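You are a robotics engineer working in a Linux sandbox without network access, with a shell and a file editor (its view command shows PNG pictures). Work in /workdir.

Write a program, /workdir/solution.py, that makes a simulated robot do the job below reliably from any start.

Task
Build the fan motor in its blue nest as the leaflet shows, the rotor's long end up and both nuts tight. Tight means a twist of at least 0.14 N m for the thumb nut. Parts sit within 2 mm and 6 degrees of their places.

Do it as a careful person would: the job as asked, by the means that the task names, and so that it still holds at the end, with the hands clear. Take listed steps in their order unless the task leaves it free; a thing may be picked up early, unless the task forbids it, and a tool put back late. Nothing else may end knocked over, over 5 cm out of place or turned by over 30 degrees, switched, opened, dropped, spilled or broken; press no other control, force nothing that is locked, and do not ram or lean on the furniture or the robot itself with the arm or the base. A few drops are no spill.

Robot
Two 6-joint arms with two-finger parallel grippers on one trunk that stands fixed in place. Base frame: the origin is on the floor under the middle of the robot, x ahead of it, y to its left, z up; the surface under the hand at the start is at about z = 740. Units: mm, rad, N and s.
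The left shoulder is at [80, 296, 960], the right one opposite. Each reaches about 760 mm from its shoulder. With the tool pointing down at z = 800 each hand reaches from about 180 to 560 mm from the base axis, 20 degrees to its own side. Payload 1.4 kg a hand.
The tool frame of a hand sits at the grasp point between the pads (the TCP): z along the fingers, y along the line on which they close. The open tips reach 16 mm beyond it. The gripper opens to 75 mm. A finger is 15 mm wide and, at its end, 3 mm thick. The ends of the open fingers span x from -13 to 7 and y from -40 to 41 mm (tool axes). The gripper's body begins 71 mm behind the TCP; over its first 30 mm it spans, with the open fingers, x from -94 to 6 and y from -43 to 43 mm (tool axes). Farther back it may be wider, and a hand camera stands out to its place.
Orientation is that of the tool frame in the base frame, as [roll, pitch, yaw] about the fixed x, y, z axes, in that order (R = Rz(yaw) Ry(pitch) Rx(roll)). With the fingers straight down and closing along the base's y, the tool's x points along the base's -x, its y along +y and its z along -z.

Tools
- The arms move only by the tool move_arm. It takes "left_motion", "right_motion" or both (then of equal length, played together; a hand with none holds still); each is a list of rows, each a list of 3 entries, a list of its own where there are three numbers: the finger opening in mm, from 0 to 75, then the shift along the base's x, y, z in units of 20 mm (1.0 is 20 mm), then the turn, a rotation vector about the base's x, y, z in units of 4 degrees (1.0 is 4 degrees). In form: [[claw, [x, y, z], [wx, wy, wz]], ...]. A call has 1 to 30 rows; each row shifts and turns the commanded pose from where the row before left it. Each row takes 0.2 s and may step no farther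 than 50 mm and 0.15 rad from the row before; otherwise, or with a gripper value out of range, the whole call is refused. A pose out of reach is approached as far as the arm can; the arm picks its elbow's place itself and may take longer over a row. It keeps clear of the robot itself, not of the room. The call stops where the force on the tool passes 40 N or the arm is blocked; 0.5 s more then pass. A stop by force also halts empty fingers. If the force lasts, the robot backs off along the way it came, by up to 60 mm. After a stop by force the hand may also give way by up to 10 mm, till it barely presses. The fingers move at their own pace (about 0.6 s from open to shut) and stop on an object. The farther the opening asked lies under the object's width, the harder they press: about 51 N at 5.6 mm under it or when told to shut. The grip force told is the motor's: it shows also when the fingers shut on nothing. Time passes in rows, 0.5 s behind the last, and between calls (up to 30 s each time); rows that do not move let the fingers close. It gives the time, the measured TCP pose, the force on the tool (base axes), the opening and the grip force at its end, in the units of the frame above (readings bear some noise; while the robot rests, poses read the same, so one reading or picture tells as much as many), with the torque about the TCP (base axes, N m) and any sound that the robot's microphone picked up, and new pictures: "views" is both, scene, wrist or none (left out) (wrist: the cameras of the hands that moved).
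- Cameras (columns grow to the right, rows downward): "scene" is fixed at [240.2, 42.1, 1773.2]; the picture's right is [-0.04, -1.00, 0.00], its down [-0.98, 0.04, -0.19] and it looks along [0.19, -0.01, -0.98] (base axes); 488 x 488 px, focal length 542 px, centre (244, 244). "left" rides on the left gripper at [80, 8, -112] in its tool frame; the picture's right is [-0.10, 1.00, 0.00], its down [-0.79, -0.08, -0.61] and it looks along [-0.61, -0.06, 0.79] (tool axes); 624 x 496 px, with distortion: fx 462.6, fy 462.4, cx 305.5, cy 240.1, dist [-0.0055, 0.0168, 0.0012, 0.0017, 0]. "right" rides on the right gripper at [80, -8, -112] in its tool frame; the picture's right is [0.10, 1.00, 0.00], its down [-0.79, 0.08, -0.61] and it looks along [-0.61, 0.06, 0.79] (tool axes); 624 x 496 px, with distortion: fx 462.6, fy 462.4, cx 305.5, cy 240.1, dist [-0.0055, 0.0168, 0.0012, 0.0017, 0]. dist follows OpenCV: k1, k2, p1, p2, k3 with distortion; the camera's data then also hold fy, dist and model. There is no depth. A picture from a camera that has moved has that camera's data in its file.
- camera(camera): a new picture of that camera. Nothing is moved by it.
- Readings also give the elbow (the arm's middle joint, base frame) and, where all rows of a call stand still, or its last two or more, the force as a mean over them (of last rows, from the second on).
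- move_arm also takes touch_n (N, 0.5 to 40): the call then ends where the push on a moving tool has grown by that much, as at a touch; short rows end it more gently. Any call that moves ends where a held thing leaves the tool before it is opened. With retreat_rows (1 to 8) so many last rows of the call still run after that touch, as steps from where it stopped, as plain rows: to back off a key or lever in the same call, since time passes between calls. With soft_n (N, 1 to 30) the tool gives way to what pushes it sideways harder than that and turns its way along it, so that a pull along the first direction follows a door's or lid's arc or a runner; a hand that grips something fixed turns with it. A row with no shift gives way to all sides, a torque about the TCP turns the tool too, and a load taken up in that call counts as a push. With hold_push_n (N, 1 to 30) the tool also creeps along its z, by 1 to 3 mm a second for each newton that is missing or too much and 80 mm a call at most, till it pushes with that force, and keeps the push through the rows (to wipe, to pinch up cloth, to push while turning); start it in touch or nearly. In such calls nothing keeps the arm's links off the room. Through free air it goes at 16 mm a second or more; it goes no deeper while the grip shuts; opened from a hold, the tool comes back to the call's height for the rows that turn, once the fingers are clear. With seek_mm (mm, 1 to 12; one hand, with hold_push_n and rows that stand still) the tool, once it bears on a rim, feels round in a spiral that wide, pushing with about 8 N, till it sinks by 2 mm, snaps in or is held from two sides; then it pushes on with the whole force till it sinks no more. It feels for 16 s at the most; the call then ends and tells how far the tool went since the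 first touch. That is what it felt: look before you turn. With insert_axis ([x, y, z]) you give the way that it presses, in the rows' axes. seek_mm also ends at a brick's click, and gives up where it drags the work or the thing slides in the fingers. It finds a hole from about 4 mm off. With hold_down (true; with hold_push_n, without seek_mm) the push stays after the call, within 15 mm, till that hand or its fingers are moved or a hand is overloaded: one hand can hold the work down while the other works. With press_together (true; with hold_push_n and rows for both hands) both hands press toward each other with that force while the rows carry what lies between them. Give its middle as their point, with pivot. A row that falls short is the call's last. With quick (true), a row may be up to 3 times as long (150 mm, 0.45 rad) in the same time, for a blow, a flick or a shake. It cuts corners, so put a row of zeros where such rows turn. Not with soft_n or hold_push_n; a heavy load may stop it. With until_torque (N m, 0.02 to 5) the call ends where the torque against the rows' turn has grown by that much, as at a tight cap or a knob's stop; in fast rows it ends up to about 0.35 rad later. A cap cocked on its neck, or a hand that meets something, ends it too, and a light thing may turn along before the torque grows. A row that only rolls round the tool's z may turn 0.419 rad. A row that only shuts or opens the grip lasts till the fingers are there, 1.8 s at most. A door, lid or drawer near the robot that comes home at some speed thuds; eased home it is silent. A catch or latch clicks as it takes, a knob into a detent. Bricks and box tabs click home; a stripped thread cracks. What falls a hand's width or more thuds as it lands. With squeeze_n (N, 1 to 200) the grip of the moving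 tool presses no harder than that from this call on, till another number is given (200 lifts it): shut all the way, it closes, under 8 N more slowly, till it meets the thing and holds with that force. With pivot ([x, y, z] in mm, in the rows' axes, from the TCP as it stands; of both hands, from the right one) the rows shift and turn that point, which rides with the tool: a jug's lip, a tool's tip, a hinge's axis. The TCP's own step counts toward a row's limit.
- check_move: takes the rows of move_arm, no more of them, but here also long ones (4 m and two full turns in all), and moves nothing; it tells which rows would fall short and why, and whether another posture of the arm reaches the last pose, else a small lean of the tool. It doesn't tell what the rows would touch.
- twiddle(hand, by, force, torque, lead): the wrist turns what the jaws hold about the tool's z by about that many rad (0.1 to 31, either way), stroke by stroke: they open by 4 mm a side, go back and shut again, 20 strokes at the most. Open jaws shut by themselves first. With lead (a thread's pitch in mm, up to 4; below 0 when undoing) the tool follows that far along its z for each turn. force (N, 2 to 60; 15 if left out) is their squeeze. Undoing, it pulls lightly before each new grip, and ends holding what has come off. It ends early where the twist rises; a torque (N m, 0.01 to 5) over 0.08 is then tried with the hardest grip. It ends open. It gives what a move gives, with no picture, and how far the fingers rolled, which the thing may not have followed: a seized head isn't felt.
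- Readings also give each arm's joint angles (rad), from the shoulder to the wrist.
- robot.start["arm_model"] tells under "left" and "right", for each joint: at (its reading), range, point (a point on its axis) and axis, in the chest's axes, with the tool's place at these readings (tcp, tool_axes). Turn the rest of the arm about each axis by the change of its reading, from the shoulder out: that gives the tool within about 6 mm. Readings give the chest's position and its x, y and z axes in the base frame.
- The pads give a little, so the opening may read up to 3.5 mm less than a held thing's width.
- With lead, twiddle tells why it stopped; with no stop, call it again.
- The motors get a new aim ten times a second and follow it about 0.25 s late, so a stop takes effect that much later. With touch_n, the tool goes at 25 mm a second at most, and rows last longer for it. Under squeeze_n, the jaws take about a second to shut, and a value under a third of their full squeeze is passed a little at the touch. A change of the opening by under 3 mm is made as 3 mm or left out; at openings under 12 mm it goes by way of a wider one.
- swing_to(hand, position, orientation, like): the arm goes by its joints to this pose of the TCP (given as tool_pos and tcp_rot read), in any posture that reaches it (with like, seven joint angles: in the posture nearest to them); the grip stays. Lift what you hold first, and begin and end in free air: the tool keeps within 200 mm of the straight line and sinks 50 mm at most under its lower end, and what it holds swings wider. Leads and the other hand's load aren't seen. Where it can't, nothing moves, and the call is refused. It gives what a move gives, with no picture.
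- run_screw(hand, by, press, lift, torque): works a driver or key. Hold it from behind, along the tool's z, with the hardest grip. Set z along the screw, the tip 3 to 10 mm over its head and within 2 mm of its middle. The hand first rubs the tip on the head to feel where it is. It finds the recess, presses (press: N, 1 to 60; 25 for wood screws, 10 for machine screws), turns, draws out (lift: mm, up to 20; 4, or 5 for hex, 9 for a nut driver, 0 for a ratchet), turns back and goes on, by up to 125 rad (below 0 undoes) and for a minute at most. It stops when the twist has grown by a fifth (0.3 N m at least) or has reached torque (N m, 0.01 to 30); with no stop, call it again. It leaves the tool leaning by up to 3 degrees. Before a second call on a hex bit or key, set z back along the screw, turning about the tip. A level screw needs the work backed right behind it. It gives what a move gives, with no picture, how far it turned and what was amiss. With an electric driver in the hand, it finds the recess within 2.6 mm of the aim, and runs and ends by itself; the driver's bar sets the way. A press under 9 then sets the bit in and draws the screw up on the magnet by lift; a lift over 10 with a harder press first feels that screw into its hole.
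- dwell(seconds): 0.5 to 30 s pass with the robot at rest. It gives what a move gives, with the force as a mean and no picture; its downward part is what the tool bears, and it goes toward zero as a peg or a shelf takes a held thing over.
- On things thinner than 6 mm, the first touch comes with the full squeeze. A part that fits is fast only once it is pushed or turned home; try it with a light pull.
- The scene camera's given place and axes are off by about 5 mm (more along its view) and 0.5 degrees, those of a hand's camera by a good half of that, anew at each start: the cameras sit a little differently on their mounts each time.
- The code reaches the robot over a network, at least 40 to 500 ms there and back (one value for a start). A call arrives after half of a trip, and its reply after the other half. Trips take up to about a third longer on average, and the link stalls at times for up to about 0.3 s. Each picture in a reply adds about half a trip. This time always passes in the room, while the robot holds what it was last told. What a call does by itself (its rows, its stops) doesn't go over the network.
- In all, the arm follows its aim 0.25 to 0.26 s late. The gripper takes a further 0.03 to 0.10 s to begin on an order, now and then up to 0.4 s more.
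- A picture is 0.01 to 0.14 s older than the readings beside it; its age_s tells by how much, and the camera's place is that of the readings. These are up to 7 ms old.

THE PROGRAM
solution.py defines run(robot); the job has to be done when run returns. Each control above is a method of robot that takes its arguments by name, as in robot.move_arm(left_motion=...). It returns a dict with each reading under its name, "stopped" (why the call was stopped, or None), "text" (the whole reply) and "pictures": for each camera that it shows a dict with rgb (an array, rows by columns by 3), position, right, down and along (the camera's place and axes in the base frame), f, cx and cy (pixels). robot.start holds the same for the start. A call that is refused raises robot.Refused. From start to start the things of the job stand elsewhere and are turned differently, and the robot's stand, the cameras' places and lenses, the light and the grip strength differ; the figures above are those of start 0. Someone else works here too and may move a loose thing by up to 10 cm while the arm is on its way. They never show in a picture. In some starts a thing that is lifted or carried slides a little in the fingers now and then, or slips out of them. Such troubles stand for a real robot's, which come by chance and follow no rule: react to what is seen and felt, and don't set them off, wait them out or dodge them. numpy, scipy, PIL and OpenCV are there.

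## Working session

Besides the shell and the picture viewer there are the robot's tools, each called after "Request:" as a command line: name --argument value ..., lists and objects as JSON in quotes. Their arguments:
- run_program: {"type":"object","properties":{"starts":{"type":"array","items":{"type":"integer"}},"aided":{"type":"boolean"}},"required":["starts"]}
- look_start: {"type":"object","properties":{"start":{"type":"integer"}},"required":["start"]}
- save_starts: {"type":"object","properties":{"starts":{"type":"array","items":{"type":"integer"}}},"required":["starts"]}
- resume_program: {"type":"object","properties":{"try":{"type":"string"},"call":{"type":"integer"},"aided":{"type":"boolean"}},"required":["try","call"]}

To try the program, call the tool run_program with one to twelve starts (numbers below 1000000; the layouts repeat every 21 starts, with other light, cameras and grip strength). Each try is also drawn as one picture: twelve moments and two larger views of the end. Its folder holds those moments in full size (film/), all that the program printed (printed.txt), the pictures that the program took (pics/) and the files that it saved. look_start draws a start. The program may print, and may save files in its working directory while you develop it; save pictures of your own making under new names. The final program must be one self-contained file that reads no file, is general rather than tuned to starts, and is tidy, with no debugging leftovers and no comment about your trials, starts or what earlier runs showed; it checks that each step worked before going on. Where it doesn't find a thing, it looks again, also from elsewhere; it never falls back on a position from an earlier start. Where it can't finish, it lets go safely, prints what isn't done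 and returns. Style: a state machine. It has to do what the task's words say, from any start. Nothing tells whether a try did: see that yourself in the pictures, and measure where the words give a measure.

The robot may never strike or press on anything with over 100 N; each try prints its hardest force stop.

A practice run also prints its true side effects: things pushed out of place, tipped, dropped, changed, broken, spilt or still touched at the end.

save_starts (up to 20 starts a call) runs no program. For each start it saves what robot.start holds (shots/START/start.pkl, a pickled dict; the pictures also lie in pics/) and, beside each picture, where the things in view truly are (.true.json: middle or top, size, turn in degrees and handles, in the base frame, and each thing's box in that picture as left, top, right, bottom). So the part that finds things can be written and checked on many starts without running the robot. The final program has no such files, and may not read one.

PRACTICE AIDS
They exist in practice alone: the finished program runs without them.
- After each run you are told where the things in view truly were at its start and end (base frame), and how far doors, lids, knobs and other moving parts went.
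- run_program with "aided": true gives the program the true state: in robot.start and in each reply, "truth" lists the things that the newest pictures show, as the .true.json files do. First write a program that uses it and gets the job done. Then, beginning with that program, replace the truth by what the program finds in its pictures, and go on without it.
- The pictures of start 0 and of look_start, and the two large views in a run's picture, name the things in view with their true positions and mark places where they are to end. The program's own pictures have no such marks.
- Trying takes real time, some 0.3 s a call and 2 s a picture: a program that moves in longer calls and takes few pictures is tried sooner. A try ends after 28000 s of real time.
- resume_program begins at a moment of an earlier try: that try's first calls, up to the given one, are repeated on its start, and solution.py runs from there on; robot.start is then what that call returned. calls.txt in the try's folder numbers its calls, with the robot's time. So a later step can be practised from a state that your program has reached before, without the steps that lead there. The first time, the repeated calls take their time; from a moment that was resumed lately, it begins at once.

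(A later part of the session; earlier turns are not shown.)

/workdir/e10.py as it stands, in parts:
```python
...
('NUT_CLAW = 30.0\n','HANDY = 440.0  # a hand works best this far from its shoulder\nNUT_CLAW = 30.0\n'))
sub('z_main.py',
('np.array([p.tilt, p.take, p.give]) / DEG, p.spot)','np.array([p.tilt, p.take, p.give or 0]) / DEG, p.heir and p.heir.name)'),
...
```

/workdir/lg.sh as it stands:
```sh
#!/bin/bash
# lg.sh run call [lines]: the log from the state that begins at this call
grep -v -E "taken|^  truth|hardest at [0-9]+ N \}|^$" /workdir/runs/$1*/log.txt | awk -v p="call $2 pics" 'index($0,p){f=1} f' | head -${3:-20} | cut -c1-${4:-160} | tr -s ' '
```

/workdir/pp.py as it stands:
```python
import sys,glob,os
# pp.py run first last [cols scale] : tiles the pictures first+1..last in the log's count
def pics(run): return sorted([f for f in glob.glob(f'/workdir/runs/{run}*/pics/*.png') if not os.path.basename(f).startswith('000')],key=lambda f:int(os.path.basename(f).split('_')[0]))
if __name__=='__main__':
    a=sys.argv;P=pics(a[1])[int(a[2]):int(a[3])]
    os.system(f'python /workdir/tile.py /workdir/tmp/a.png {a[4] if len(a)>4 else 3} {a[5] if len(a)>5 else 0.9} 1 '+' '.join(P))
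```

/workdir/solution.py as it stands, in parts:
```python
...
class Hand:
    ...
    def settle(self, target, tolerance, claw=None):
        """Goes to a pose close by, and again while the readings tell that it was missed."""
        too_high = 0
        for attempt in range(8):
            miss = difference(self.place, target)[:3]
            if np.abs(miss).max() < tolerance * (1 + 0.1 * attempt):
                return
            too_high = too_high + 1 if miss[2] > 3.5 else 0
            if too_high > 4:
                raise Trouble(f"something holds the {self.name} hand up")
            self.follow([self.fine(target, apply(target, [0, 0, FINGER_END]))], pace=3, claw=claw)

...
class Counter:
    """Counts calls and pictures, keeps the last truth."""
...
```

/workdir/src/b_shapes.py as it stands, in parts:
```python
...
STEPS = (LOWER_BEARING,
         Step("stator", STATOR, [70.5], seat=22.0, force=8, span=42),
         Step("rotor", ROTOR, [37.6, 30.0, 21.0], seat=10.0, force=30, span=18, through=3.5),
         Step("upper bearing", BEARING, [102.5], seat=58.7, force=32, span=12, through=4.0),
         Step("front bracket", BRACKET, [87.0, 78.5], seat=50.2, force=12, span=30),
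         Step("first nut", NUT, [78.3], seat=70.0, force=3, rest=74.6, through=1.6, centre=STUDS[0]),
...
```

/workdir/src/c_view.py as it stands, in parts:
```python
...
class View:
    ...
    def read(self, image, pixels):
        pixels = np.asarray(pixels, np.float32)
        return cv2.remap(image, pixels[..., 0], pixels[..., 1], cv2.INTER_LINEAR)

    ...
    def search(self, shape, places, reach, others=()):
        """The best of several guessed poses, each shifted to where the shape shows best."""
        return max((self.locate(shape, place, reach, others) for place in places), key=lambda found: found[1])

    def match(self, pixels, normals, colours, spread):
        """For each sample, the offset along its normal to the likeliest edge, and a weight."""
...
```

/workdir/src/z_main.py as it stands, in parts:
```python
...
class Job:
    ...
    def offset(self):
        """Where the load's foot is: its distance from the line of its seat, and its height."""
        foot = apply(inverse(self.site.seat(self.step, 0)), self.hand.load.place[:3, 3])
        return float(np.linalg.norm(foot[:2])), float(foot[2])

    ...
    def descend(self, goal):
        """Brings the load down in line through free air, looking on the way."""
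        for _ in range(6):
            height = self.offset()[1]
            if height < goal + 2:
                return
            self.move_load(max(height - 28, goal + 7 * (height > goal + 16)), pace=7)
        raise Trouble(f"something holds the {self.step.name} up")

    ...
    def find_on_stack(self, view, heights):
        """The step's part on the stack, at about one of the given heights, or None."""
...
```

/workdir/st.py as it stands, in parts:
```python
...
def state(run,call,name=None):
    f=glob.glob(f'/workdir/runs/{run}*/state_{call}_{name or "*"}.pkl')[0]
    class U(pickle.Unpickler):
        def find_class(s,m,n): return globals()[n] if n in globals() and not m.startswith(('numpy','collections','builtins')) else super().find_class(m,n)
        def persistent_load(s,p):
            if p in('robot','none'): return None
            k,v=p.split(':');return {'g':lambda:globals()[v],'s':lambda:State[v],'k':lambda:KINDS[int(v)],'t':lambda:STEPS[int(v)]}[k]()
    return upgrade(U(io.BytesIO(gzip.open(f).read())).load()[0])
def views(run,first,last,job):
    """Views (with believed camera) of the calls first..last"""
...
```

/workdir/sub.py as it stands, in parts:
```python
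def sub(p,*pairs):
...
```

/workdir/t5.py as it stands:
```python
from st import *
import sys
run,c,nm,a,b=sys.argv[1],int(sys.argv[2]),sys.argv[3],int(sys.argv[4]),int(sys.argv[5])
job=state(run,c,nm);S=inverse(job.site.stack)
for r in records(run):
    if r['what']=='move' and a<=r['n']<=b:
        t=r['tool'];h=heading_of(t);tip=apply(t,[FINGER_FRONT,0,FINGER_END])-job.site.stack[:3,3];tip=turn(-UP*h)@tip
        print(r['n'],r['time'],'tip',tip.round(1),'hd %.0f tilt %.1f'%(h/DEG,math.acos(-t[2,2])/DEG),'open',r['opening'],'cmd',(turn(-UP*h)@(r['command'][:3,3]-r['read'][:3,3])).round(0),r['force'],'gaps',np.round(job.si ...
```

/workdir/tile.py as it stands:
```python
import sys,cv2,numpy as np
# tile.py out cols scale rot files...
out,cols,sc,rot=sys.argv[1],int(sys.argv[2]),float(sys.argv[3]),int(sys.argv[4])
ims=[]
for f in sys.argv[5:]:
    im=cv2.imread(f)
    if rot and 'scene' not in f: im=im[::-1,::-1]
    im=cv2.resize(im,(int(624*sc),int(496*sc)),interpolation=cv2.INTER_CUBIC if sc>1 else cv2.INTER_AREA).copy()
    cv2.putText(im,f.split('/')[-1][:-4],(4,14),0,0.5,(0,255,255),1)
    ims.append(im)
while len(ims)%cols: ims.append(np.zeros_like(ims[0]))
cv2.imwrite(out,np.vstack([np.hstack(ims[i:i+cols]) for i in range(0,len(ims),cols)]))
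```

```bash
cd /workdir && cat > e13.py <<'E'
from sub import sub
sub('z_main.py',
('''        for _ in range(6):
            height = self.offset()[1]
            if height < goal + 2:
''','''        for attempt in range(8):
            height = self.offset()[1]
            if height < goal + max(2, 0.7 * attempt):
'''))
E
python e13.py; rm -rf src_ctx10; cp -r src src_ctx10; python build.py final; cat > lint.py <<'E'
import ast,re,collections
s=open('solution.py').read();t=ast.parse(s)
W=collections.Counter(re.findall(r'\w+',s))
for n in ast.walk(t):
    if isinstance(n,(ast.FunctionDef,ast.ClassDef)) and W[n.name]<2 and W[n.name.upper()]<2: print('unused',n.name)
    if isinstance(n,ast.Name) and isinstance(n.ctx,ast.Store) and W[n.id]<2: print('unused name',n.id,n.lineno)
    if isinstance(n,ast.Attribute) and isinstance(n.ctx,ast.Store) and not any(isinstance(m,ast.Attribute) and m.attr==n.attr and isinstance(m.ctx,ast.Load) for m in ast.walk(t)): print('unused attr',n.attr)
    if isinstance(n,ast.alias) and W[(n.asname or n.name)]<2: print('unused import',n.name)
    if isinstance(n,ast.FunctionDef):
        loads={m.id for m in ast.walk(n) if isinstance(m,ast.Name) and isinstance(m.ctx,ast.Load)}
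        for m in ast.walk(n):
            if isinstance(m,ast.Name) and isinstance(m.ctx,ast.Store) and m.id not in loads and m.id!='_': print('unused local',n.name,m.id)
        for a in n.args.args:
            if a.arg not in loads and a.arg!='self': print('unused arg',n.name,a.arg)
for i,l in enumerate(s.split('\n')):
    if len(l)>120: print('long',i+1,len(l),l.strip()[:60])
print(len(s.split('\n')),'lines',[w for w in('trace','record','enter','D6','truth','open') if W[w]])
E
python lint.py; cat src/a_geom.py src/c_view.py
```

```text
long 926 121 joints, miss = self.chain.solve(self.chain.forward(joints) @
long 2030 128 others, spread = [self.hand.body(), *site.bodies()], uncerta
long 2052 134 is_home = foot[2] < step.seat + (1.9 if pressed or step.kind
2232 lines ['enter', 'open']
import collections
import contextlib
import enum
import functools
import itertools
import math

import cv2
import numpy as np
from scipy.linalg import block_diag
from scipy.spatial import ConvexHull
from scipy.spatial.transform import Rotation

# ---------------------------------------------------------------------------------------------
# Poses (4 x 4 matrices, mm)
# ---------------------------------------------------------------------------------------------

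DEG = math.pi / 180
UP = np.array([0.0, 0.0, 1.0])


def pose(position=(0, 0, 0), rotation=None):
    t = np.eye(4)
    t[:3, 3] = position
    if rotation is not None:
        t[:3, :3] = rotation
    return t


def turn(rotvec):
    return cv2.Rodrigues(np.asarray(rotvec, float))[0]


def rotvec(rotation):
    return Rotation.from_matrix(rotation).as_rotvec()


def upright(position, yaw=0.0):
    return pose(position, turn(UP * yaw))


def inverse(t):
    return pose(-t[:3, :3].T @ t[:3, 3], t[:3, :3].T)


def apply(t, points):
    return np.asarray(points, float) @ t[:3, :3].T + t[:3, 3]


def shifted(t, shift):
    return pose(t[:3, 3] + shift, t[:3, :3])


def nudged(t, step):
    """The pose shifted by step[:3] and turned about its own origin by step[3:], in outer axes."""
    return pose(t[:3, 3] + step[:3], turn(step[3:]) @ t[:3, :3])


def difference(a, b):
    """The step that nudges b onto a."""
    return np.r_[a[:3, 3] - b[:3, 3], rotvec(a[:3, :3] @ b[:3, :3].T)]


def separation(a, b):
    """About how far the points of a small thing differ between two poses."""
    return float(np.linalg.norm(difference(a, b) * [1, 1, 1, 40, 40, 40]))


def yaw_of(t):
    return math.atan2(t[1, 0], t[0, 0])


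def lean_of(t):
    return math.acos(np.clip(t[2, 2], -1, 1))


def wrap(angle, period=2 * math.pi):
    return (angle + period / 2) % period - period / 2


def unit(v):
    return v / np.maximum(np.linalg.norm(v, axis=-1, keepdims=True), 1e-9)


def level(heading):
    return np.array([math.cos(heading), math.sin(heading), 0.0])


def heading_of(tool):
    return math.atan2(-tool[0, 1], tool[1, 1])


def tool_axes(heading, tilt):
    """Fingers down, closing level, their tips swung out by `tilt` toward `heading`."""
    return turn(UP * heading) @ turn([0, -tilt, 0]) @ np.diag([-1.0, 1.0, -1.0])


# ---------------------------------------------------------------------------------------------
# Shapes: solids that hide things, and edges to be found in pictures
# ---------------------------------------------------------------------------------------------


class Prism:
    """An upright cylinder or square block, with a round or square bore if one is given."""

    def __init__(self, half, z, centre=(0, 0), bore=0.0, square=False, square_bore=False):
        self.half = np.ones(2) * half
        self.z = z
        self.centre = np.array(centre, float)
        self.bore = bore
        self.square = square
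        self.square_bore = square_bore

    def moved(self, shift):
        return Prism(self.half, np.add(self.z, shift[2]), self.centre + shift[:2], self.bore, self.square,
                     self.square_bore)

    def hides(self, points, eye):
        ray = eye - points
        dz = np.where(np.abs(ray[:, 2]) < 1e-6, 1e-6, ray[:, 2])
        ends = (np.array(self.z)[:, None] - points[:, 2]) / dz
        near, far = np.maximum(ends.min(0), 0), np.minimum(ends.max(0), 1)
        a = points[:, :2] + near[:, None] * ray[:, :2] - self.centre
        run = (far - near)[:, None] * ray[:, :2] + 1e-9
        if self.square:
            cuts = np.stack([(-self.half - a) / run, (self.half - a) / run])
            hit = np.maximum(cuts.min(0).max(1), 0) < np.minimum(cuts.max(0).min(1), 1)
        else:
            along = np.clip(-(a * run).sum(1) / (run * run).sum(1), 0, 1)
            hit = np.linalg.norm(a + along[:, None] * run, axis=1) < self.half[0]
        if self.bore:
            order = np.inf if self.square_bore else 2
            hit &= np.linalg.norm([a, a + run], ord=order, axis=2).max(0) > self.bore
        return hit & (near < far)

    def distance(self, points):
        flat = np.abs(points[:, :2] - self.centre)
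        if self.square:
            over = flat - self.half
            side = np.linalg.norm(np.maximum(over, 0), axis=1) + np.minimum(over.max(1), 0)
        else:
            side = np.linalg.norm(flat, axis=1) - self.half[0]
        if self.bore:
            order = np.inf if self.square_bore else 2
            side = np.maximum(side, self.bore - np.linalg.norm(flat, ord=order, axis=1))
        height = np.maximum(self.z[0] - points[:, 2], points[:, 2] - self.z[1])
        return np.hypot(np.maximum(side, 0), np.maximum(height, 0)) + np.minimum(np.maximum(side, height), 0)


class Hull:
    """The convex solid round some corners."""

    def __init__(self, corners, margin=0.0):
        self.corners = np.array(corners, float)
        self.planes = np.unique(ConvexHull(corners).equations.round(5), axis=0)
        self.planes[:, 3] -= margin

    def hides(self, points, eye):
        height = points @ self.planes[:, :3].T + self.planes[:, 3]
        rate = (eye - points) @ self.planes[:, :3].T + 1e-9
        cut = -height / rate
        enter = np.where(rate < 0, cut, 0).max(1)
        leave = np.where(rate > 0, cut, 1).min(1)
        return np.maximum(enter, 0) < np.minimum(leave, 1)

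    def distance(self, points):
        return (points @ self.planes[:, :3].T + self.planes[:, 3]).max(1)


# How the colour (red, green, blue) changes across an edge, outward; ANY takes every change.
ANY = (0.0, 0.0, 0.0)
DARKER = (-0.58, -0.58, -0.58)
BRIGHTER = (0.58, 0.58, 0.58)
FROM_BLUE = (0.4, 0.6, -1.0)
FROM_BRASS = (-0.8, 0.0, 1.0)
FROM_COPPER = (-1.0, 0.2, 0.6)
FROM_RED = (-1.0, 0.6, 0.6)
TO_RED = (1.0, -0.6, -0.6)


class Shape:
    """A rigid thing. Each edge sample has a place, a tangent, an outward way and a colour change."""

    def __init__(self, solids=()):
        self.solids = list(solids)
        self.samples = np.zeros((0, 12))
        self.flanks = np.zeros((0, 7))

    def add(self, places, tangents, outward, colour):
        columns = [np.broadcast_to(c, np.shape(places)) for c in (places, tangents, outward, colour)]
        self.samples = np.vstack([self.samples, np.hstack(columns)])

    def joined(self, other, shift=(0, 0, 0)):
        """This shape with another one, whose origin lies at `shift`."""
        both = Shape(self.solids + [solid.moved(shift) for solid in other.solids])
        both.samples = np.vstack([self.samples, other.samples + np.r_[shift, np.zeros(9)]])
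        both.flanks = np.vstack([self.flanks, other.flanks + np.r_[shift, np.zeros(4)]])
        return both

    def distance(self, points):
        return min(solid.distance(points).min() for solid in self.solids)

    def rods(self):
        """Balls (x, y, z, radius) that fill the thin upright solids, such as studs."""
        return np.array([[*solid.centre, z, solid.half[0]] for solid in self.solids if solid.half[0] < 4
                         for z in np.arange(solid.z[1] - 1, solid.z[0], -3)]).reshape(-1, 4)

    def line(self, start, end, outward, colour=ANY, pitch=2.5):
        start, end = np.array(start, float), np.array(end, float)
        count = max(2, int(np.linalg.norm(end - start) / pitch))
        along = (np.arange(count)[:, None] + 0.5) / count
        self.add(start + along * (end - start), unit(end - start), outward, colour)

    def circle(self, radius, z, colour=ANY, centre=(0, 0), outward=(1, 0), pitch=1.6, arc=(0, 360)):
        """`outward` is (radial, upward)."""
        count = max(4, int((arc[1] - arc[0]) * DEG * radius / pitch))
        angle = (arc[0] + (np.arange(count) + 0.5) / count * (arc[1] - arc[0])) * DEG
        radial = np.c_[np.cos(angle), np.sin(angle), np.zeros(count)]
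        self.add(radius * radial + [*centre, z], np.cross(UP, radial),
                 outward[0] * radial + outward[1] * UP, colour)

    def outline(self, half, z, colour=ANY, outward=(1, 0), corner=0.0, trim=1.0):
        half = np.ones(2) * half
        for quarter, (sx, sy) in enumerate([(1, 1), (-1, 1), (-1, -1), (1, -1)]):
            normal = np.array([[1, 0, 0], [0, 1, 0], [-1, 0, 0], [0, -1, 0]][quarter], float)
            middle = normal * [*half, 0] + UP * z
            span = np.cross(UP, normal) * (half[1 - quarter % 2] - (corner or trim))
            self.line(middle - span, middle + span, outward[0] * normal + outward[1] * UP, colour)
            if corner:
                self.circle(corner, z, colour, (half - corner) * [sx, sy], outward,
                            arc=(90 * quarter, 90 * quarter + 90))

    def flank(self, radius, z, colour=ANY, centre=(0, 0), pitch=2.0):
        """The two sides of a cylinder; where they lie depends on the point of view."""
        count = max(1, int((z[1] - z[0]) / pitch))
        heights = z[0] + (np.arange(count) + 0.5) / count * (z[1] - z[0])
        self.flanks = np.vstack([self.flanks, [[*centre, h, radius, *colour] for h in heights]])

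    def edges(self, eye):
        axis, radius = self.flanks[:, :3], self.flanks[:, 3:4]
        toward = (eye - axis) * [1, 1, 0]
        cosine = np.minimum(radius / np.linalg.norm(toward + 1e-9, axis=1, keepdims=True), 1)
        rows = [self.samples]
        for side in (1, -1):
            radial = unit(toward) * cosine + side * np.cross(UP, unit(toward)) * np.sqrt(1 - cosine ** 2)
            rows.append(np.hstack([axis + radius * radial, np.broadcast_to(UP, axis.shape),
                                   radial, self.flanks[:, 4:]]))
        return np.vstack(rows)


class Laid(Shape):
    """A shape that rests in another pose than upright."""

    def __init__(self, shape, place):
        super().__init__([self])
        self.shape = shape
        self.place = place
        self.samples = self.carried(shape.samples)

    def carried(self, rows):
        turned = rows[:, 3:9] @ np.kron(np.eye(2), self.place[:3, :3].T)
        return np.hstack([apply(self.place, rows[:, :3]), turned, rows[:, 9:]])

    def edges(self, eye):
        return self.carried(self.shape.edges(apply(inverse(self.place), eye)))

    def hides(self, points, eye):
        return hidden(points, eye, [(self.shape, self.place)])


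def hidden(points, eye, bodies):
    """Which points lie behind one of the bodies, given as (shape, pose)."""
    points = points + 0.5 * unit(eye - points)
    behind = np.zeros(len(points), bool)
    for shape, place in bodies:
        back = inverse(place)
        local, local_eye = apply(back, points), apply(back, eye)
        for solid in shape.solids[::-1]:
            behind[~behind] = solid.hides(local[~behind], local_eye)
    return behind


# ---------------------------------------------------------------------------------------------
# Pictures, and fitting shapes to them
# ---------------------------------------------------------------------------------------------

# How far (pixels) a fit looks for edges, round by round.
NARROW = (4, 3, 2, 1.5, 1, 0.8, 0.8)
WIDE = (8, 6, 6, 4, 4, 3, 2, 1.5, 1, 0.8, 0.8)


class Fit:
    """A pose found in a picture, with its information matrix and the share of edges that agree."""

    def __init__(self, place, information, agreement, count):
        self.place = place
        self.information = information
        self.agreement = agreement
        self.count = count

    def good(self, agreement=0.55, count=25):
        return self.agreement >= agreement and self.count >= count


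class View:
    """An undistorted picture and the pose of its camera (x right, y down, z along)."""

    def __init__(self, picture):
        self.focal = np.array([picture["f"], picture.get("fy", picture["f"])], float)
        self.centre = np.array([picture["cx"], picture["cy"]], float)
        rgb = np.ascontiguousarray(picture["rgb"]).astype(np.float32)
        self.size = np.array(rgb.shape[1::-1])
        if picture.get("dist") is not None:
            matrix = np.diag([*self.focal, 1.0])
            matrix[:2, 2] = self.centre
            maps = cv2.initUndistortRectifyMap(matrix, np.array(picture["dist"], float), None, matrix,
                                               tuple(map(int, self.size)), cv2.CV_32FC1)
            rgb = cv2.remap(rgb, *maps, cv2.INTER_CUBIC, borderMode=cv2.BORDER_REPLICATE)
        self.rgb = np.clip(rgb, 0, 255)
        smooth = cv2.GaussianBlur(self.rgb, (0, 0), 0.7)
        self.slope = [cv2.Scharr(smooth, cv2.CV_32F, *axis) / 32 for axis in ((1, 0), (0, 1))]
        self.level = cv2.GaussianBlur(self.rgb.mean(2), (0, 0), 4) + 25
        axes = np.array([picture["right"], picture["down"], picture["along"]], float).T
        self.camera = pose(picture["position"], Rotation.from_matrix(axes).as_matrix())

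    @property
    def eye(self):
        return self.camera[:3, 3]

    def project(self, points):
        local = apply(inverse(self.camera), points)
        return local[..., :2] / np.maximum(local[..., 2:], 1) * self.focal + self.centre

    def inside(self, pixels, border=3):
        return ((pixels > border) & (pixels < self.size - 1 - border)).all(-1)

    def rays(self, pixels):
        flat = (np.asarray(pixels, float) - self.centre) / self.focal
        return np.concatenate([flat, np.ones_like(flat[..., :1])], -1) @ self.camera[:3, :3].T

    def on_level(self, pixels, z):
        ray = self.rays(pixels)
        return self.eye + ray * (z - self.eye[2]) / np.minimum(ray[..., 2:], -1e-3)

    def read(self, image, pixels):
        pixels = np.asarray(pixels, np.float32)
        return cv2.remap(image, pixels[..., 0], pixels[..., 1], cv2.INTER_LINEAR)

    def edges(self, shape, place, others=()):
        """The visible edge samples: places in the shape's frame, normals in the picture, colours."""
        rows = shape.edges(apply(inverse(place), self.eye))
        rows = rows[self.inside(self.project(apply(place, rows[:, :3])))]
        rows = rows[~hidden(apply(place, rows[:, :3] + 0.15 * rows[:, 6:9]), self.eye, [(shape, place), *others])]
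        pixels = self.project(apply(place, rows[:, :3]))
        along = self.project(apply(place, rows[:, :3] + 0.1 * rows[:, 3:6])) - pixels
        out = self.project(apply(place, rows[:, :3] + 0.1 * rows[:, 6:9])) - pixels
        normals = unit(along[:, ::-1] * [1, -1])
        return rows[:, :3], normals * np.sign((normals * out).sum(1, keepdims=True) + 1e-12), rows[:, 9:]

    def strength(self, pixels, normals, colours):
        """How well an edge of the given kind shows at each pixel (samples by candidates), 0 to 1."""
        slope = sum(self.read(self.slope[k], pixels) * normals[:, k, None, None] for k in (0, 1))
        signed = np.maximum((slope * colours[:, None]).sum(2), 0)
        free = ~colours.any(1, keepdims=True)
        contrast = np.where(free, np.linalg.norm(slope, axis=2), signed) / (self.read(self.level, pixels) + 1e-3)
        return contrast ** 2 / (contrast ** 2 + 0.035 ** 2), contrast

    def best_shift(self, shape, place, reach, others=(), pitch=2.0):
        """The shift in the picture at which the shape's edges show best, and their mean strength."""
        local, normals, colours = self.edges(shape, place, others)
        if len(local) < 10:
            return np.zeros(2), 0.0
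        keep = slice(None, None, max(1, len(local) // 120))
        steps = np.arange(-reach, reach + 0.1, pitch)
        shifts = np.stack(np.meshgrid(steps, steps), -1).reshape(-1, 2)
        pixels = self.project(apply(place, local[keep]))[:, None] + shifts
        score = self.strength(pixels, normals[keep], colours[keep])[0].mean(0)
        return shifts[score.argmax()], float(score.max())

    def locate(self, shape, place, reach, others=()):
        """The pose shifted across the line of sight to where the shape shows best, and how well."""
        middle = apply(place, shape.samples[:, :3].mean(0))
        shift, score = self.best_shift(shape, place, reach, others, max(1.0, reach / 22))
        before, after = unit(self.rays(self.project(middle) + [[0, 0], shift]))
        return shifted(place, (after - before) * np.linalg.norm(middle - self.eye)), score

    def search(self, shape, places, reach, others=()):
        """The best of several guessed poses, each shifted to where the shape shows best."""
        return max((self.locate(shape, place, reach, others) for place in places), key=lambda found: found[1])

    def match(self, pixels, normals, colours, spread):
        """For each sample, the offset along its normal to the likeliest edge, and a weight."""
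        steps = np.arange(-2.5 * spread - 1.5, 2.5 * spread + 1.6, 0.5)
        strength, contrast = self.strength(pixels[:, None] + normals[:, None] * steps[:, None], normals, colours)
        before, middle, after = contrast[:, :-2], contrast[:, 1:-1], contrast[:, 2:]
        peak = (middle >= before) & (middle > after)
        offsets = steps[1:-1] + 0.25 * (before - after) / np.minimum(before - 2 * middle + after, -1e-9) * peak
        weights = peak * strength[:, 1:-1] * np.exp(-0.5 * (offsets / spread) ** 2)
        best = (np.arange(len(pixels)), weights.argmax(1))
        return offsets[best], weights[best]

    def fit(self, shape, prior, covariance, others=(), start=None, spreads=NARROW):
        """Refines the shape's pose on its edges; `covariance` is that of a nudge of `prior`."""
        place = prior if start is None else start
        stiffness = np.linalg.inv(covariance)
        sampled = None
        for spread in spreads:
            if sampled is None or separation(place, sampled) > 1:
                sampled = place
                local, normals, colours = self.edges(shape, place, others)
            if len(local) < 8:
                return Fit(prior, np.zeros((6, 6)), 0.0, 0)
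            points = apply(place, local)
            pixels = self.project(points)
            offsets, weights = self.match(pixels, normals, colours, spread)
            pull = np.stack([((self.project(points + 0.01 * axis) - pixels) * normals).sum(1) / 0.01
                             for axis in np.eye(3)], 1)
            jacobian = np.hstack([pull, np.cross(points - place[:3, 3], pull)])
            scale = weights / (0.5 + 0.5 * spread) ** 2 / 2
            information = jacobian.T @ (jacobian * scale[:, None])
            step = np.linalg.solve(information + stiffness,
                                   jacobian.T @ (scale * offsets) + stiffness @ difference(prior, place))
            place = nudged(place, step)
        return Fit(place, information, float((weights > 0.25).mean()), len(local))


def uncertainty(shift, angle):
    """A covariance from spreads of the shift (mm) and of the turn (degrees), each one or three."""
    return np.diag(np.r_[np.ones(3) * shift, np.ones(3) * angle * DEG] ** 2)
```

```bash
cd /workdir && cat > t11.py <<'E'
import glob,re,sys,collections
A=collections.defaultdict(list);B=collections.defaultdict(list);M=[]
for f in sorted(glob.glob('runs/0[5-7]*/log.txt')):
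    S=open(f).read().split('\n== ')
    for i,seg in enumerate(S[:-1]):
        if seg.startswith('CHECK'):
            m=re.search(r'on stack ([\d.]+) (\d+)',seg);name=re.match(r'CHECK (.*) call',seg)[1]
            if m: (A if S[i+1].startswith('SURVEY') else B)[name].append(float(m[1]))
for k in B: print(k,'absent',len(A[k]),sorted(A[k])[-6:],'present',len(B[k]),sorted(B[k])[:6])
E
python t11.py
```

```text
lower bearing absent 2 [0.39, 0.4] present 107 [0.7, 0.81, 0.82, 0.85, 0.86, 0.86]
stator absent 6 [0.15, 0.18, 0.19, 0.2, 0.2, 0.24] present 39 [0.82, 0.83, 0.83, 0.84, 0.84, 0.85]
rotor absent 58 [0.33, 0.33, 0.34, 0.34, 0.35, 0.38] present 38 [0.63, 0.68, 0.69, 0.69, 0.7, 0.7]
upper bearing absent 9 [0.39, 0.39, 0.39, 0.39, 0.43, 0.44] present 36 [0.91, 0.92, 0.92, 0.93, 0.93, 0.94]
front bracket absent 15 [0.35, 0.35, 0.35, 0.35, 0.37, 0.42] present 35 [0.81, 0.84, 0.84, 0.85, 0.85, 0.85]
first nut absent 0 [] present 96 [0.84, 0.84, 0.85, 0.86, 0.86, 0.86]
second nut absent 0 [] present 72 [0.9, 0.91, 0.91, 0.91, 0.91, 0.92]
```

```bash
cd /workdir && cat > t12.py <<'E'
from st import *
import re
out=[]
def trace(*a,**k): out.append(a[1])
for f in sorted(glob.glob('runs/071*/log.txt')):
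    L=open(f).read();run=f.split('/')[1];m=re.search(r'== SURVEY first nut call (\d+)',L)
    if not m: continue
    c=int(m[1]);job=state(run,c,'SURVEY');v=views(run,c-1,c,job)[0]
    for st in STEPS[-2:]:
        job.steps=[st];job.find_on_stack(v,np.arange(st.seat,st.gates[0]+3,2.5))
print(out)
E
python t12.py; grep -n "others, spread\|is_home = \|self.chain.solve(self.chain.forward" src/*.py
```

```text
[]
src/e_hand.py:140:            joints, miss = self.chain.solve(self.chain.forward(joints) @ inverse(self.model(joints)[0]) @ target, joints)
src/z_main.py:415:        others, spread = [self.hand.body(), *site.bodies()], uncertainty([0.5, 0.5, 2], [1, 1, 1] if kind.square else [4, 4, 1])
src/z_main.py:438:        is_home = foot[2] < step.seat + (1.9 if pressed or step.kind.square else 1.2) and (lean_of(self.seen) < COCKED or pressed > 3)
```

```bash
cd /workdir && sed -i 's/^for f in sorted/import dev;dev.trace=trace;dev.D6=D6\nfor f in sorted/' t12.py && python t12.py; grep -n "def nut_shape" -A10 src/b_shapes.py
```

```text
[0.13, 0.23, 0.07, 0.29, 0.11, 0.12, 0.11, 0.13, 0.09, 0.22, 0.23, 0.12, 0.13, 0.38, 0.15, 0.35, 0.13, 0.1, 0.22, 0.27, 0.1, 0.21]
178:def nut_shape():
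179-    shape = Shape([Prism(8.5, (4.0, 11.5), bore=3), Prism(5.2, (0, 4.0))])
180-    shape.circle(8.99, 12, FROM_BRASS, pitch=1.2)
181-    shape.circle(8.99, 3.85, outward=(0.3, -1), pitch=1.2)
182-    shape.flank(8.85, (4.5, 11), pitch=1)
183-    shape.circle(2.76, 11.87, DARKER, outward=(-1, 0), pitch=1)
184-    shape.circle(5.5, 0, outward=(0.3, -1), pitch=1.2)
185-    return shape
186-
187-
188-NEST = nest_shape()
```

```bash
cd /workdir && grep -n "def rotor_shape" -A26 src/b_shapes.py; ./lg.sh 071_start144 106 26 200; ./lg.sh 071_start139 101 8 250 | cut -c1-250; grep -n "truth" runs/071_start139/log.txt | grep -o "('rotor[^)]*)" | uniq | head; grep -n "^  plan" runs/071_start139/log.txt | sed -n 3,8p
```

```text
141:def rotor_shape():
142-    shape = Shape([Prism(16.7, (20.4, 39.6)), Prism(5.6, (11, 48.5)), Prism(3.5, (0, 92))])
143-    shape.circle(17.6, 39.9, DARKER)
144-    shape.circle(17.4, 36.8, DARKER, outward=(0.3, -1))
145-    shape.circle(17.4, 23.0, BRIGHTER, outward=(0.3, -1))
146-    shape.circle(17.4, 20.0, outward=(0.3, -1))
147-    shape.flank(17.4, (24, 36), BRIGHTER)
148-    shape.circle(6.0, 48.8)
149-    shape.flank(6.0, (42, 48))
150-    shape.flank(3.8, (51, 91))
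151-    shape.flank(3.8, (1, 10))
152-    shape.circle(2.96, 93.5, outward=(1, 1), pitch=0.8)
153-    return shape
154-
155-
156-def fallen_shape():
157-    """The rotor on its side. Its long end points along x, and the origin is on the bench under that end."""
158-    shape = rotor_shape()
159-    shape.flank(3.9, (51, 91), pitch=0.8)
160-    return Laid(shape, pose([-85, 0, 17.5], turn([0, 90 * DEG, 0])))
161-
162-
163-def bracket_shape():
164-    shape = Shape([*rounded_slab(28.7, (16.2, 19.8)), Prism(11.5, (19, 23.3), bore=5.3), Prism(14, (13, 17))])
165-    shape.outline(29.15, 20.0, corner=6.3)
166-    shape.outline(29.15, 16.05, outward=(0.3, -1), corner=6.3)
167-    for centre in CORNERS:
== PICK rotor call 106 pics 62 t 229.3 real 283
 see 0.9 [-0.04 -1.38 -0.1 -0.03 0.01 -0. ] miss [-14.57 14.22 49.48 -0.66 -0.08 -0.32]
(!) see 0.92 [-1.3 -1.59 0.08 -0.11 -0.06 -0.01] miss [-1.5 1.59 16.13 -0.2 -0.01 -0.06]
 see 0.92 [ 0.62 0.44 0.31 -0.03 -0.02 -0.12] miss [ 1.04 0.55 2.61 -0.04 -0.19 0.14]
 see 0.92 [ 0.28 0.36 -0.01 0.02 -0.06 0.02] miss [-0.06 0.09 0.09 0.01 0.02 -0.07]
 closed 7.0 [24.48 0.51 71.72]
 slid [28.16 -0.64 3.71 0.4 21.2 -0.35]
TROUBLE PICK the rotor does not sit well in the fingers
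== RECOVER rotor call 113 pics 67 t 248.2 real 297
== SET_DOWN rotor call 115 pics 67 t 251.3 real 299
 stand [ 17.86 -16.85 23.41 -3.18 -3.66 -0.1 ]
 slid [30.2 -0.38 -5.47 0.24 26.07 -0.37] stood [ 0.55 -0.4 21.78 0.04 -0.05 0. ]
== SURVEY rotor call 123 pics 68 t 268.2 real 312
 chart [('bearing', 628.0, 253.0), ('thumb nut', 507.0, 202.0), ('front bracket', 550.0, -159.0), ('thumb nut', 514.0, -239.0), ('fallen rotor', 447.0, -14.0)]
 plan left 28.0 [447.09 -14.28 740. ] [ 18. -37.36 0. ] left
== PICK rotor call 129 pics 73 t 292.9 real 351
 see 0.76 [ 0.57 -1.83 -0.52 -0.01 -0.02 -1.49] miss [-15.52 12.08 47.31 -0.13 -0.03 0.12]
 see 0.74 [ 0.31 -0.32 0.27 0. 0.01 -0.03] miss [-2.35 1. 14.95 -0.33 -0.04 0.26]
 see 0.69 [-0.2 0.16 0.23 -0.01 -0.01 0.12] miss [-0.31 -0.72 3.2 -0.08 0.02 0.19]
 see 0.7 [-0.12 0.39 0.11 -0. 0.01 0.09] miss [ 0.2 -0.16 0.39 -0.06 -0.25 0.03]
== RAISE_ROTOR rotor call 134 pics 77 t 307.8 real 360
 pinch 7.10 7.4 5.8
 closed 6.7 [30.29 -0.4 89.03]
 slid [12.75 -0.06 -3.7 -0.07 9.77 0.16][h0.91] at [43.03 -0.06 85.33]
== SET_DOWN rotor call 141 pics 78 t 321.9 real 373
 stand [-1.41 2.17 0.77 0.61 0.4 -0. ]
== INSERT rotor call 101 pics 62 t 254.2 real 282
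 { 102 stopped in row 5 (right hand): the held thing left the tool; the commanded pose is now the measured one }
TROUBLE INSERT stopped in row 5 (right hand): the held thing left the tool; the commanded pose is now the measured one
== RECOVER rotor call 102 pics 63 t 257.2 real 285
== CHECK rotor call 104 pics 63 t 259.9 real 286
[0.90/78][0.88/382] on stack 0.31 209 [-0.15 0.34 22.62 -0.25 -0.25 0. ]
== SURVEY rotor call 105 pics 64 t 262.5 real 288
 chart [('front bracket', 429.0, -123.0), ('thumb nut', 416.0, -198.0), ('fallen rotor', 497.0, -206.0), ('bearing', 378.0, 140.0), ('thumb nut', 355.0, 5.0)]
('rotor', 418.0, -258.0, 0.0, 0)
('rotor', 465.0, -226.0, -7.0, 90)
('rotor', 531.0, -241.0, -4.0, 90)
('rotor', 534.0, -10.0, 10.0, 0)
('rotor', 535.0, -10.0, 10.0, 0)
96:  plan right 6.4 [ 417.99 -255.38  739.99] [30.    7.5  29.96] None
120:  plan right 33.0 [ 496.83 -205.91  739.99] [18.   29.75  0.  ] right
142:  plan right 6.4 [ 500.96 -299.49  740.  ] [30.   -0.   29.95] None
166:  plan right 38.1 [ 550.3  -205.76  739.99] [18.   59.38  0.  ] right
189:  plan right 6.8 [ 500.74 -319.89  740.  ] [30.   -0.   29.94] None
223:  plan right 7.6 [378.22 139.06 740.  ] [30.   52.5  30.03] None
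```

```bash
cd /workdir && python pp.py 071_start144 65 68 3 0.9; grep -n "truth" runs/071_start144/log.txt | grep -o "('rotor[^)]*)" | uniq | head -4; python t5.py 071_start144 113 RECOVER 109 122 | cut -c1-150
```

```text
('rotor', 425.0, -32.0, 0.0, 0)
('rotor', 425.0, -31.0, 0.0, 0)
('rotor', 535.0, 90.0, 10.0, 0)
('rotor', 536.0, 90.0, 10.0, 0)
109 243.6 tip [  -2.3 -162.4   60.6] hd -45 tilt 22.2 open 20.5 cmd [-2.  0. -8.] [-3.0, 3.2, 0.7] gaps [ 95.  113.2]
110 244.9 tip [  -2.2 -163.4   58.1] hd -45 tilt 22.0 open 20.5 cmd [-2.  1. -9.] [1.3, -0.3, 1.3] gaps [ 95.3 114.3]
112 246.5 tip [  -1.7 -163.8   58. ] hd -45 tilt 21.9 open 7.0 cmd [-2.  1. -9.] [0.9, 0.1, 1.2] gaps [ 97.3 114.7]
113 248.2 tip [   2.4 -163.6   84.8] hd -45 tilt 22.8 open 6.7 cmd [ 5.  2. 11.] [-0.8, 0.2, 0.7] gaps [104.9 114.6]
114 249.8 tip [   2.5 -163.5   84.5] hd -45 tilt 22.8 open 6.7 cmd [5. 2. 6.] [-1.5, 1.3, -0.1] gaps [104.9 114.5]
115 251.3 tip [   1.1 -163.8   88.6] hd -45 tilt 22.3 open 6.7 cmd [ 9.  3. 17.] [2.6, -2.2, -3.4] gaps [106.8 114.8]
116 252.9 tip [ -55.4 -145.3   84.4] hd -40 tilt 21.9 open 6.7 cmd [ 2.  5. -4.] [4.6, -5.0, 3.7] gaps [127.6 101.9]
117 254.6 tip [ -45.4 -145.5   83. ] hd -40 tilt 24.4 open 6.7 cmd [ -8.   4. -19.] [0.7, -0.9, 4.4] gaps [122.2 102.2]
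118 259.2 tip [ -37.3 -144.9   80.9] hd -40 tilt 26.8 open 6.7 cmd [-18.   4. -26.] [-0.8, 0.7, 6.1] gaps [116.8 101.7]
119 262.1 tip [ -57.3 -143.2   83. ] hd -39 tilt 21.9 open 6.7 cmd [ 8.  3. 14.] [-0.6, 0.6, -4.4] gaps [126.6 100.2]
120 264.2 tip [ -56.  -143.5   79.8] hd -40 tilt 21.9 open 6.7 cmd [ 1.  2. -4.] [1.0, -0.6, -0.2] gaps [125.8 100.2]
121 265.2 tip [ -55.5 -143.7   80.5] hd -40 tilt 22.0 open 6.7 cmd [ 0.  2. -2.] [-0.9, -0.1, -0.9] gaps [125.8 100.4]
122 266.3 tip [ -55.6 -143.4   80.4] hd -40 tilt 22.0 open 23.7 cmd [ 1.  1. -1.] [0.2, -0.4, -0.3] gaps [123.4 100.1]
```

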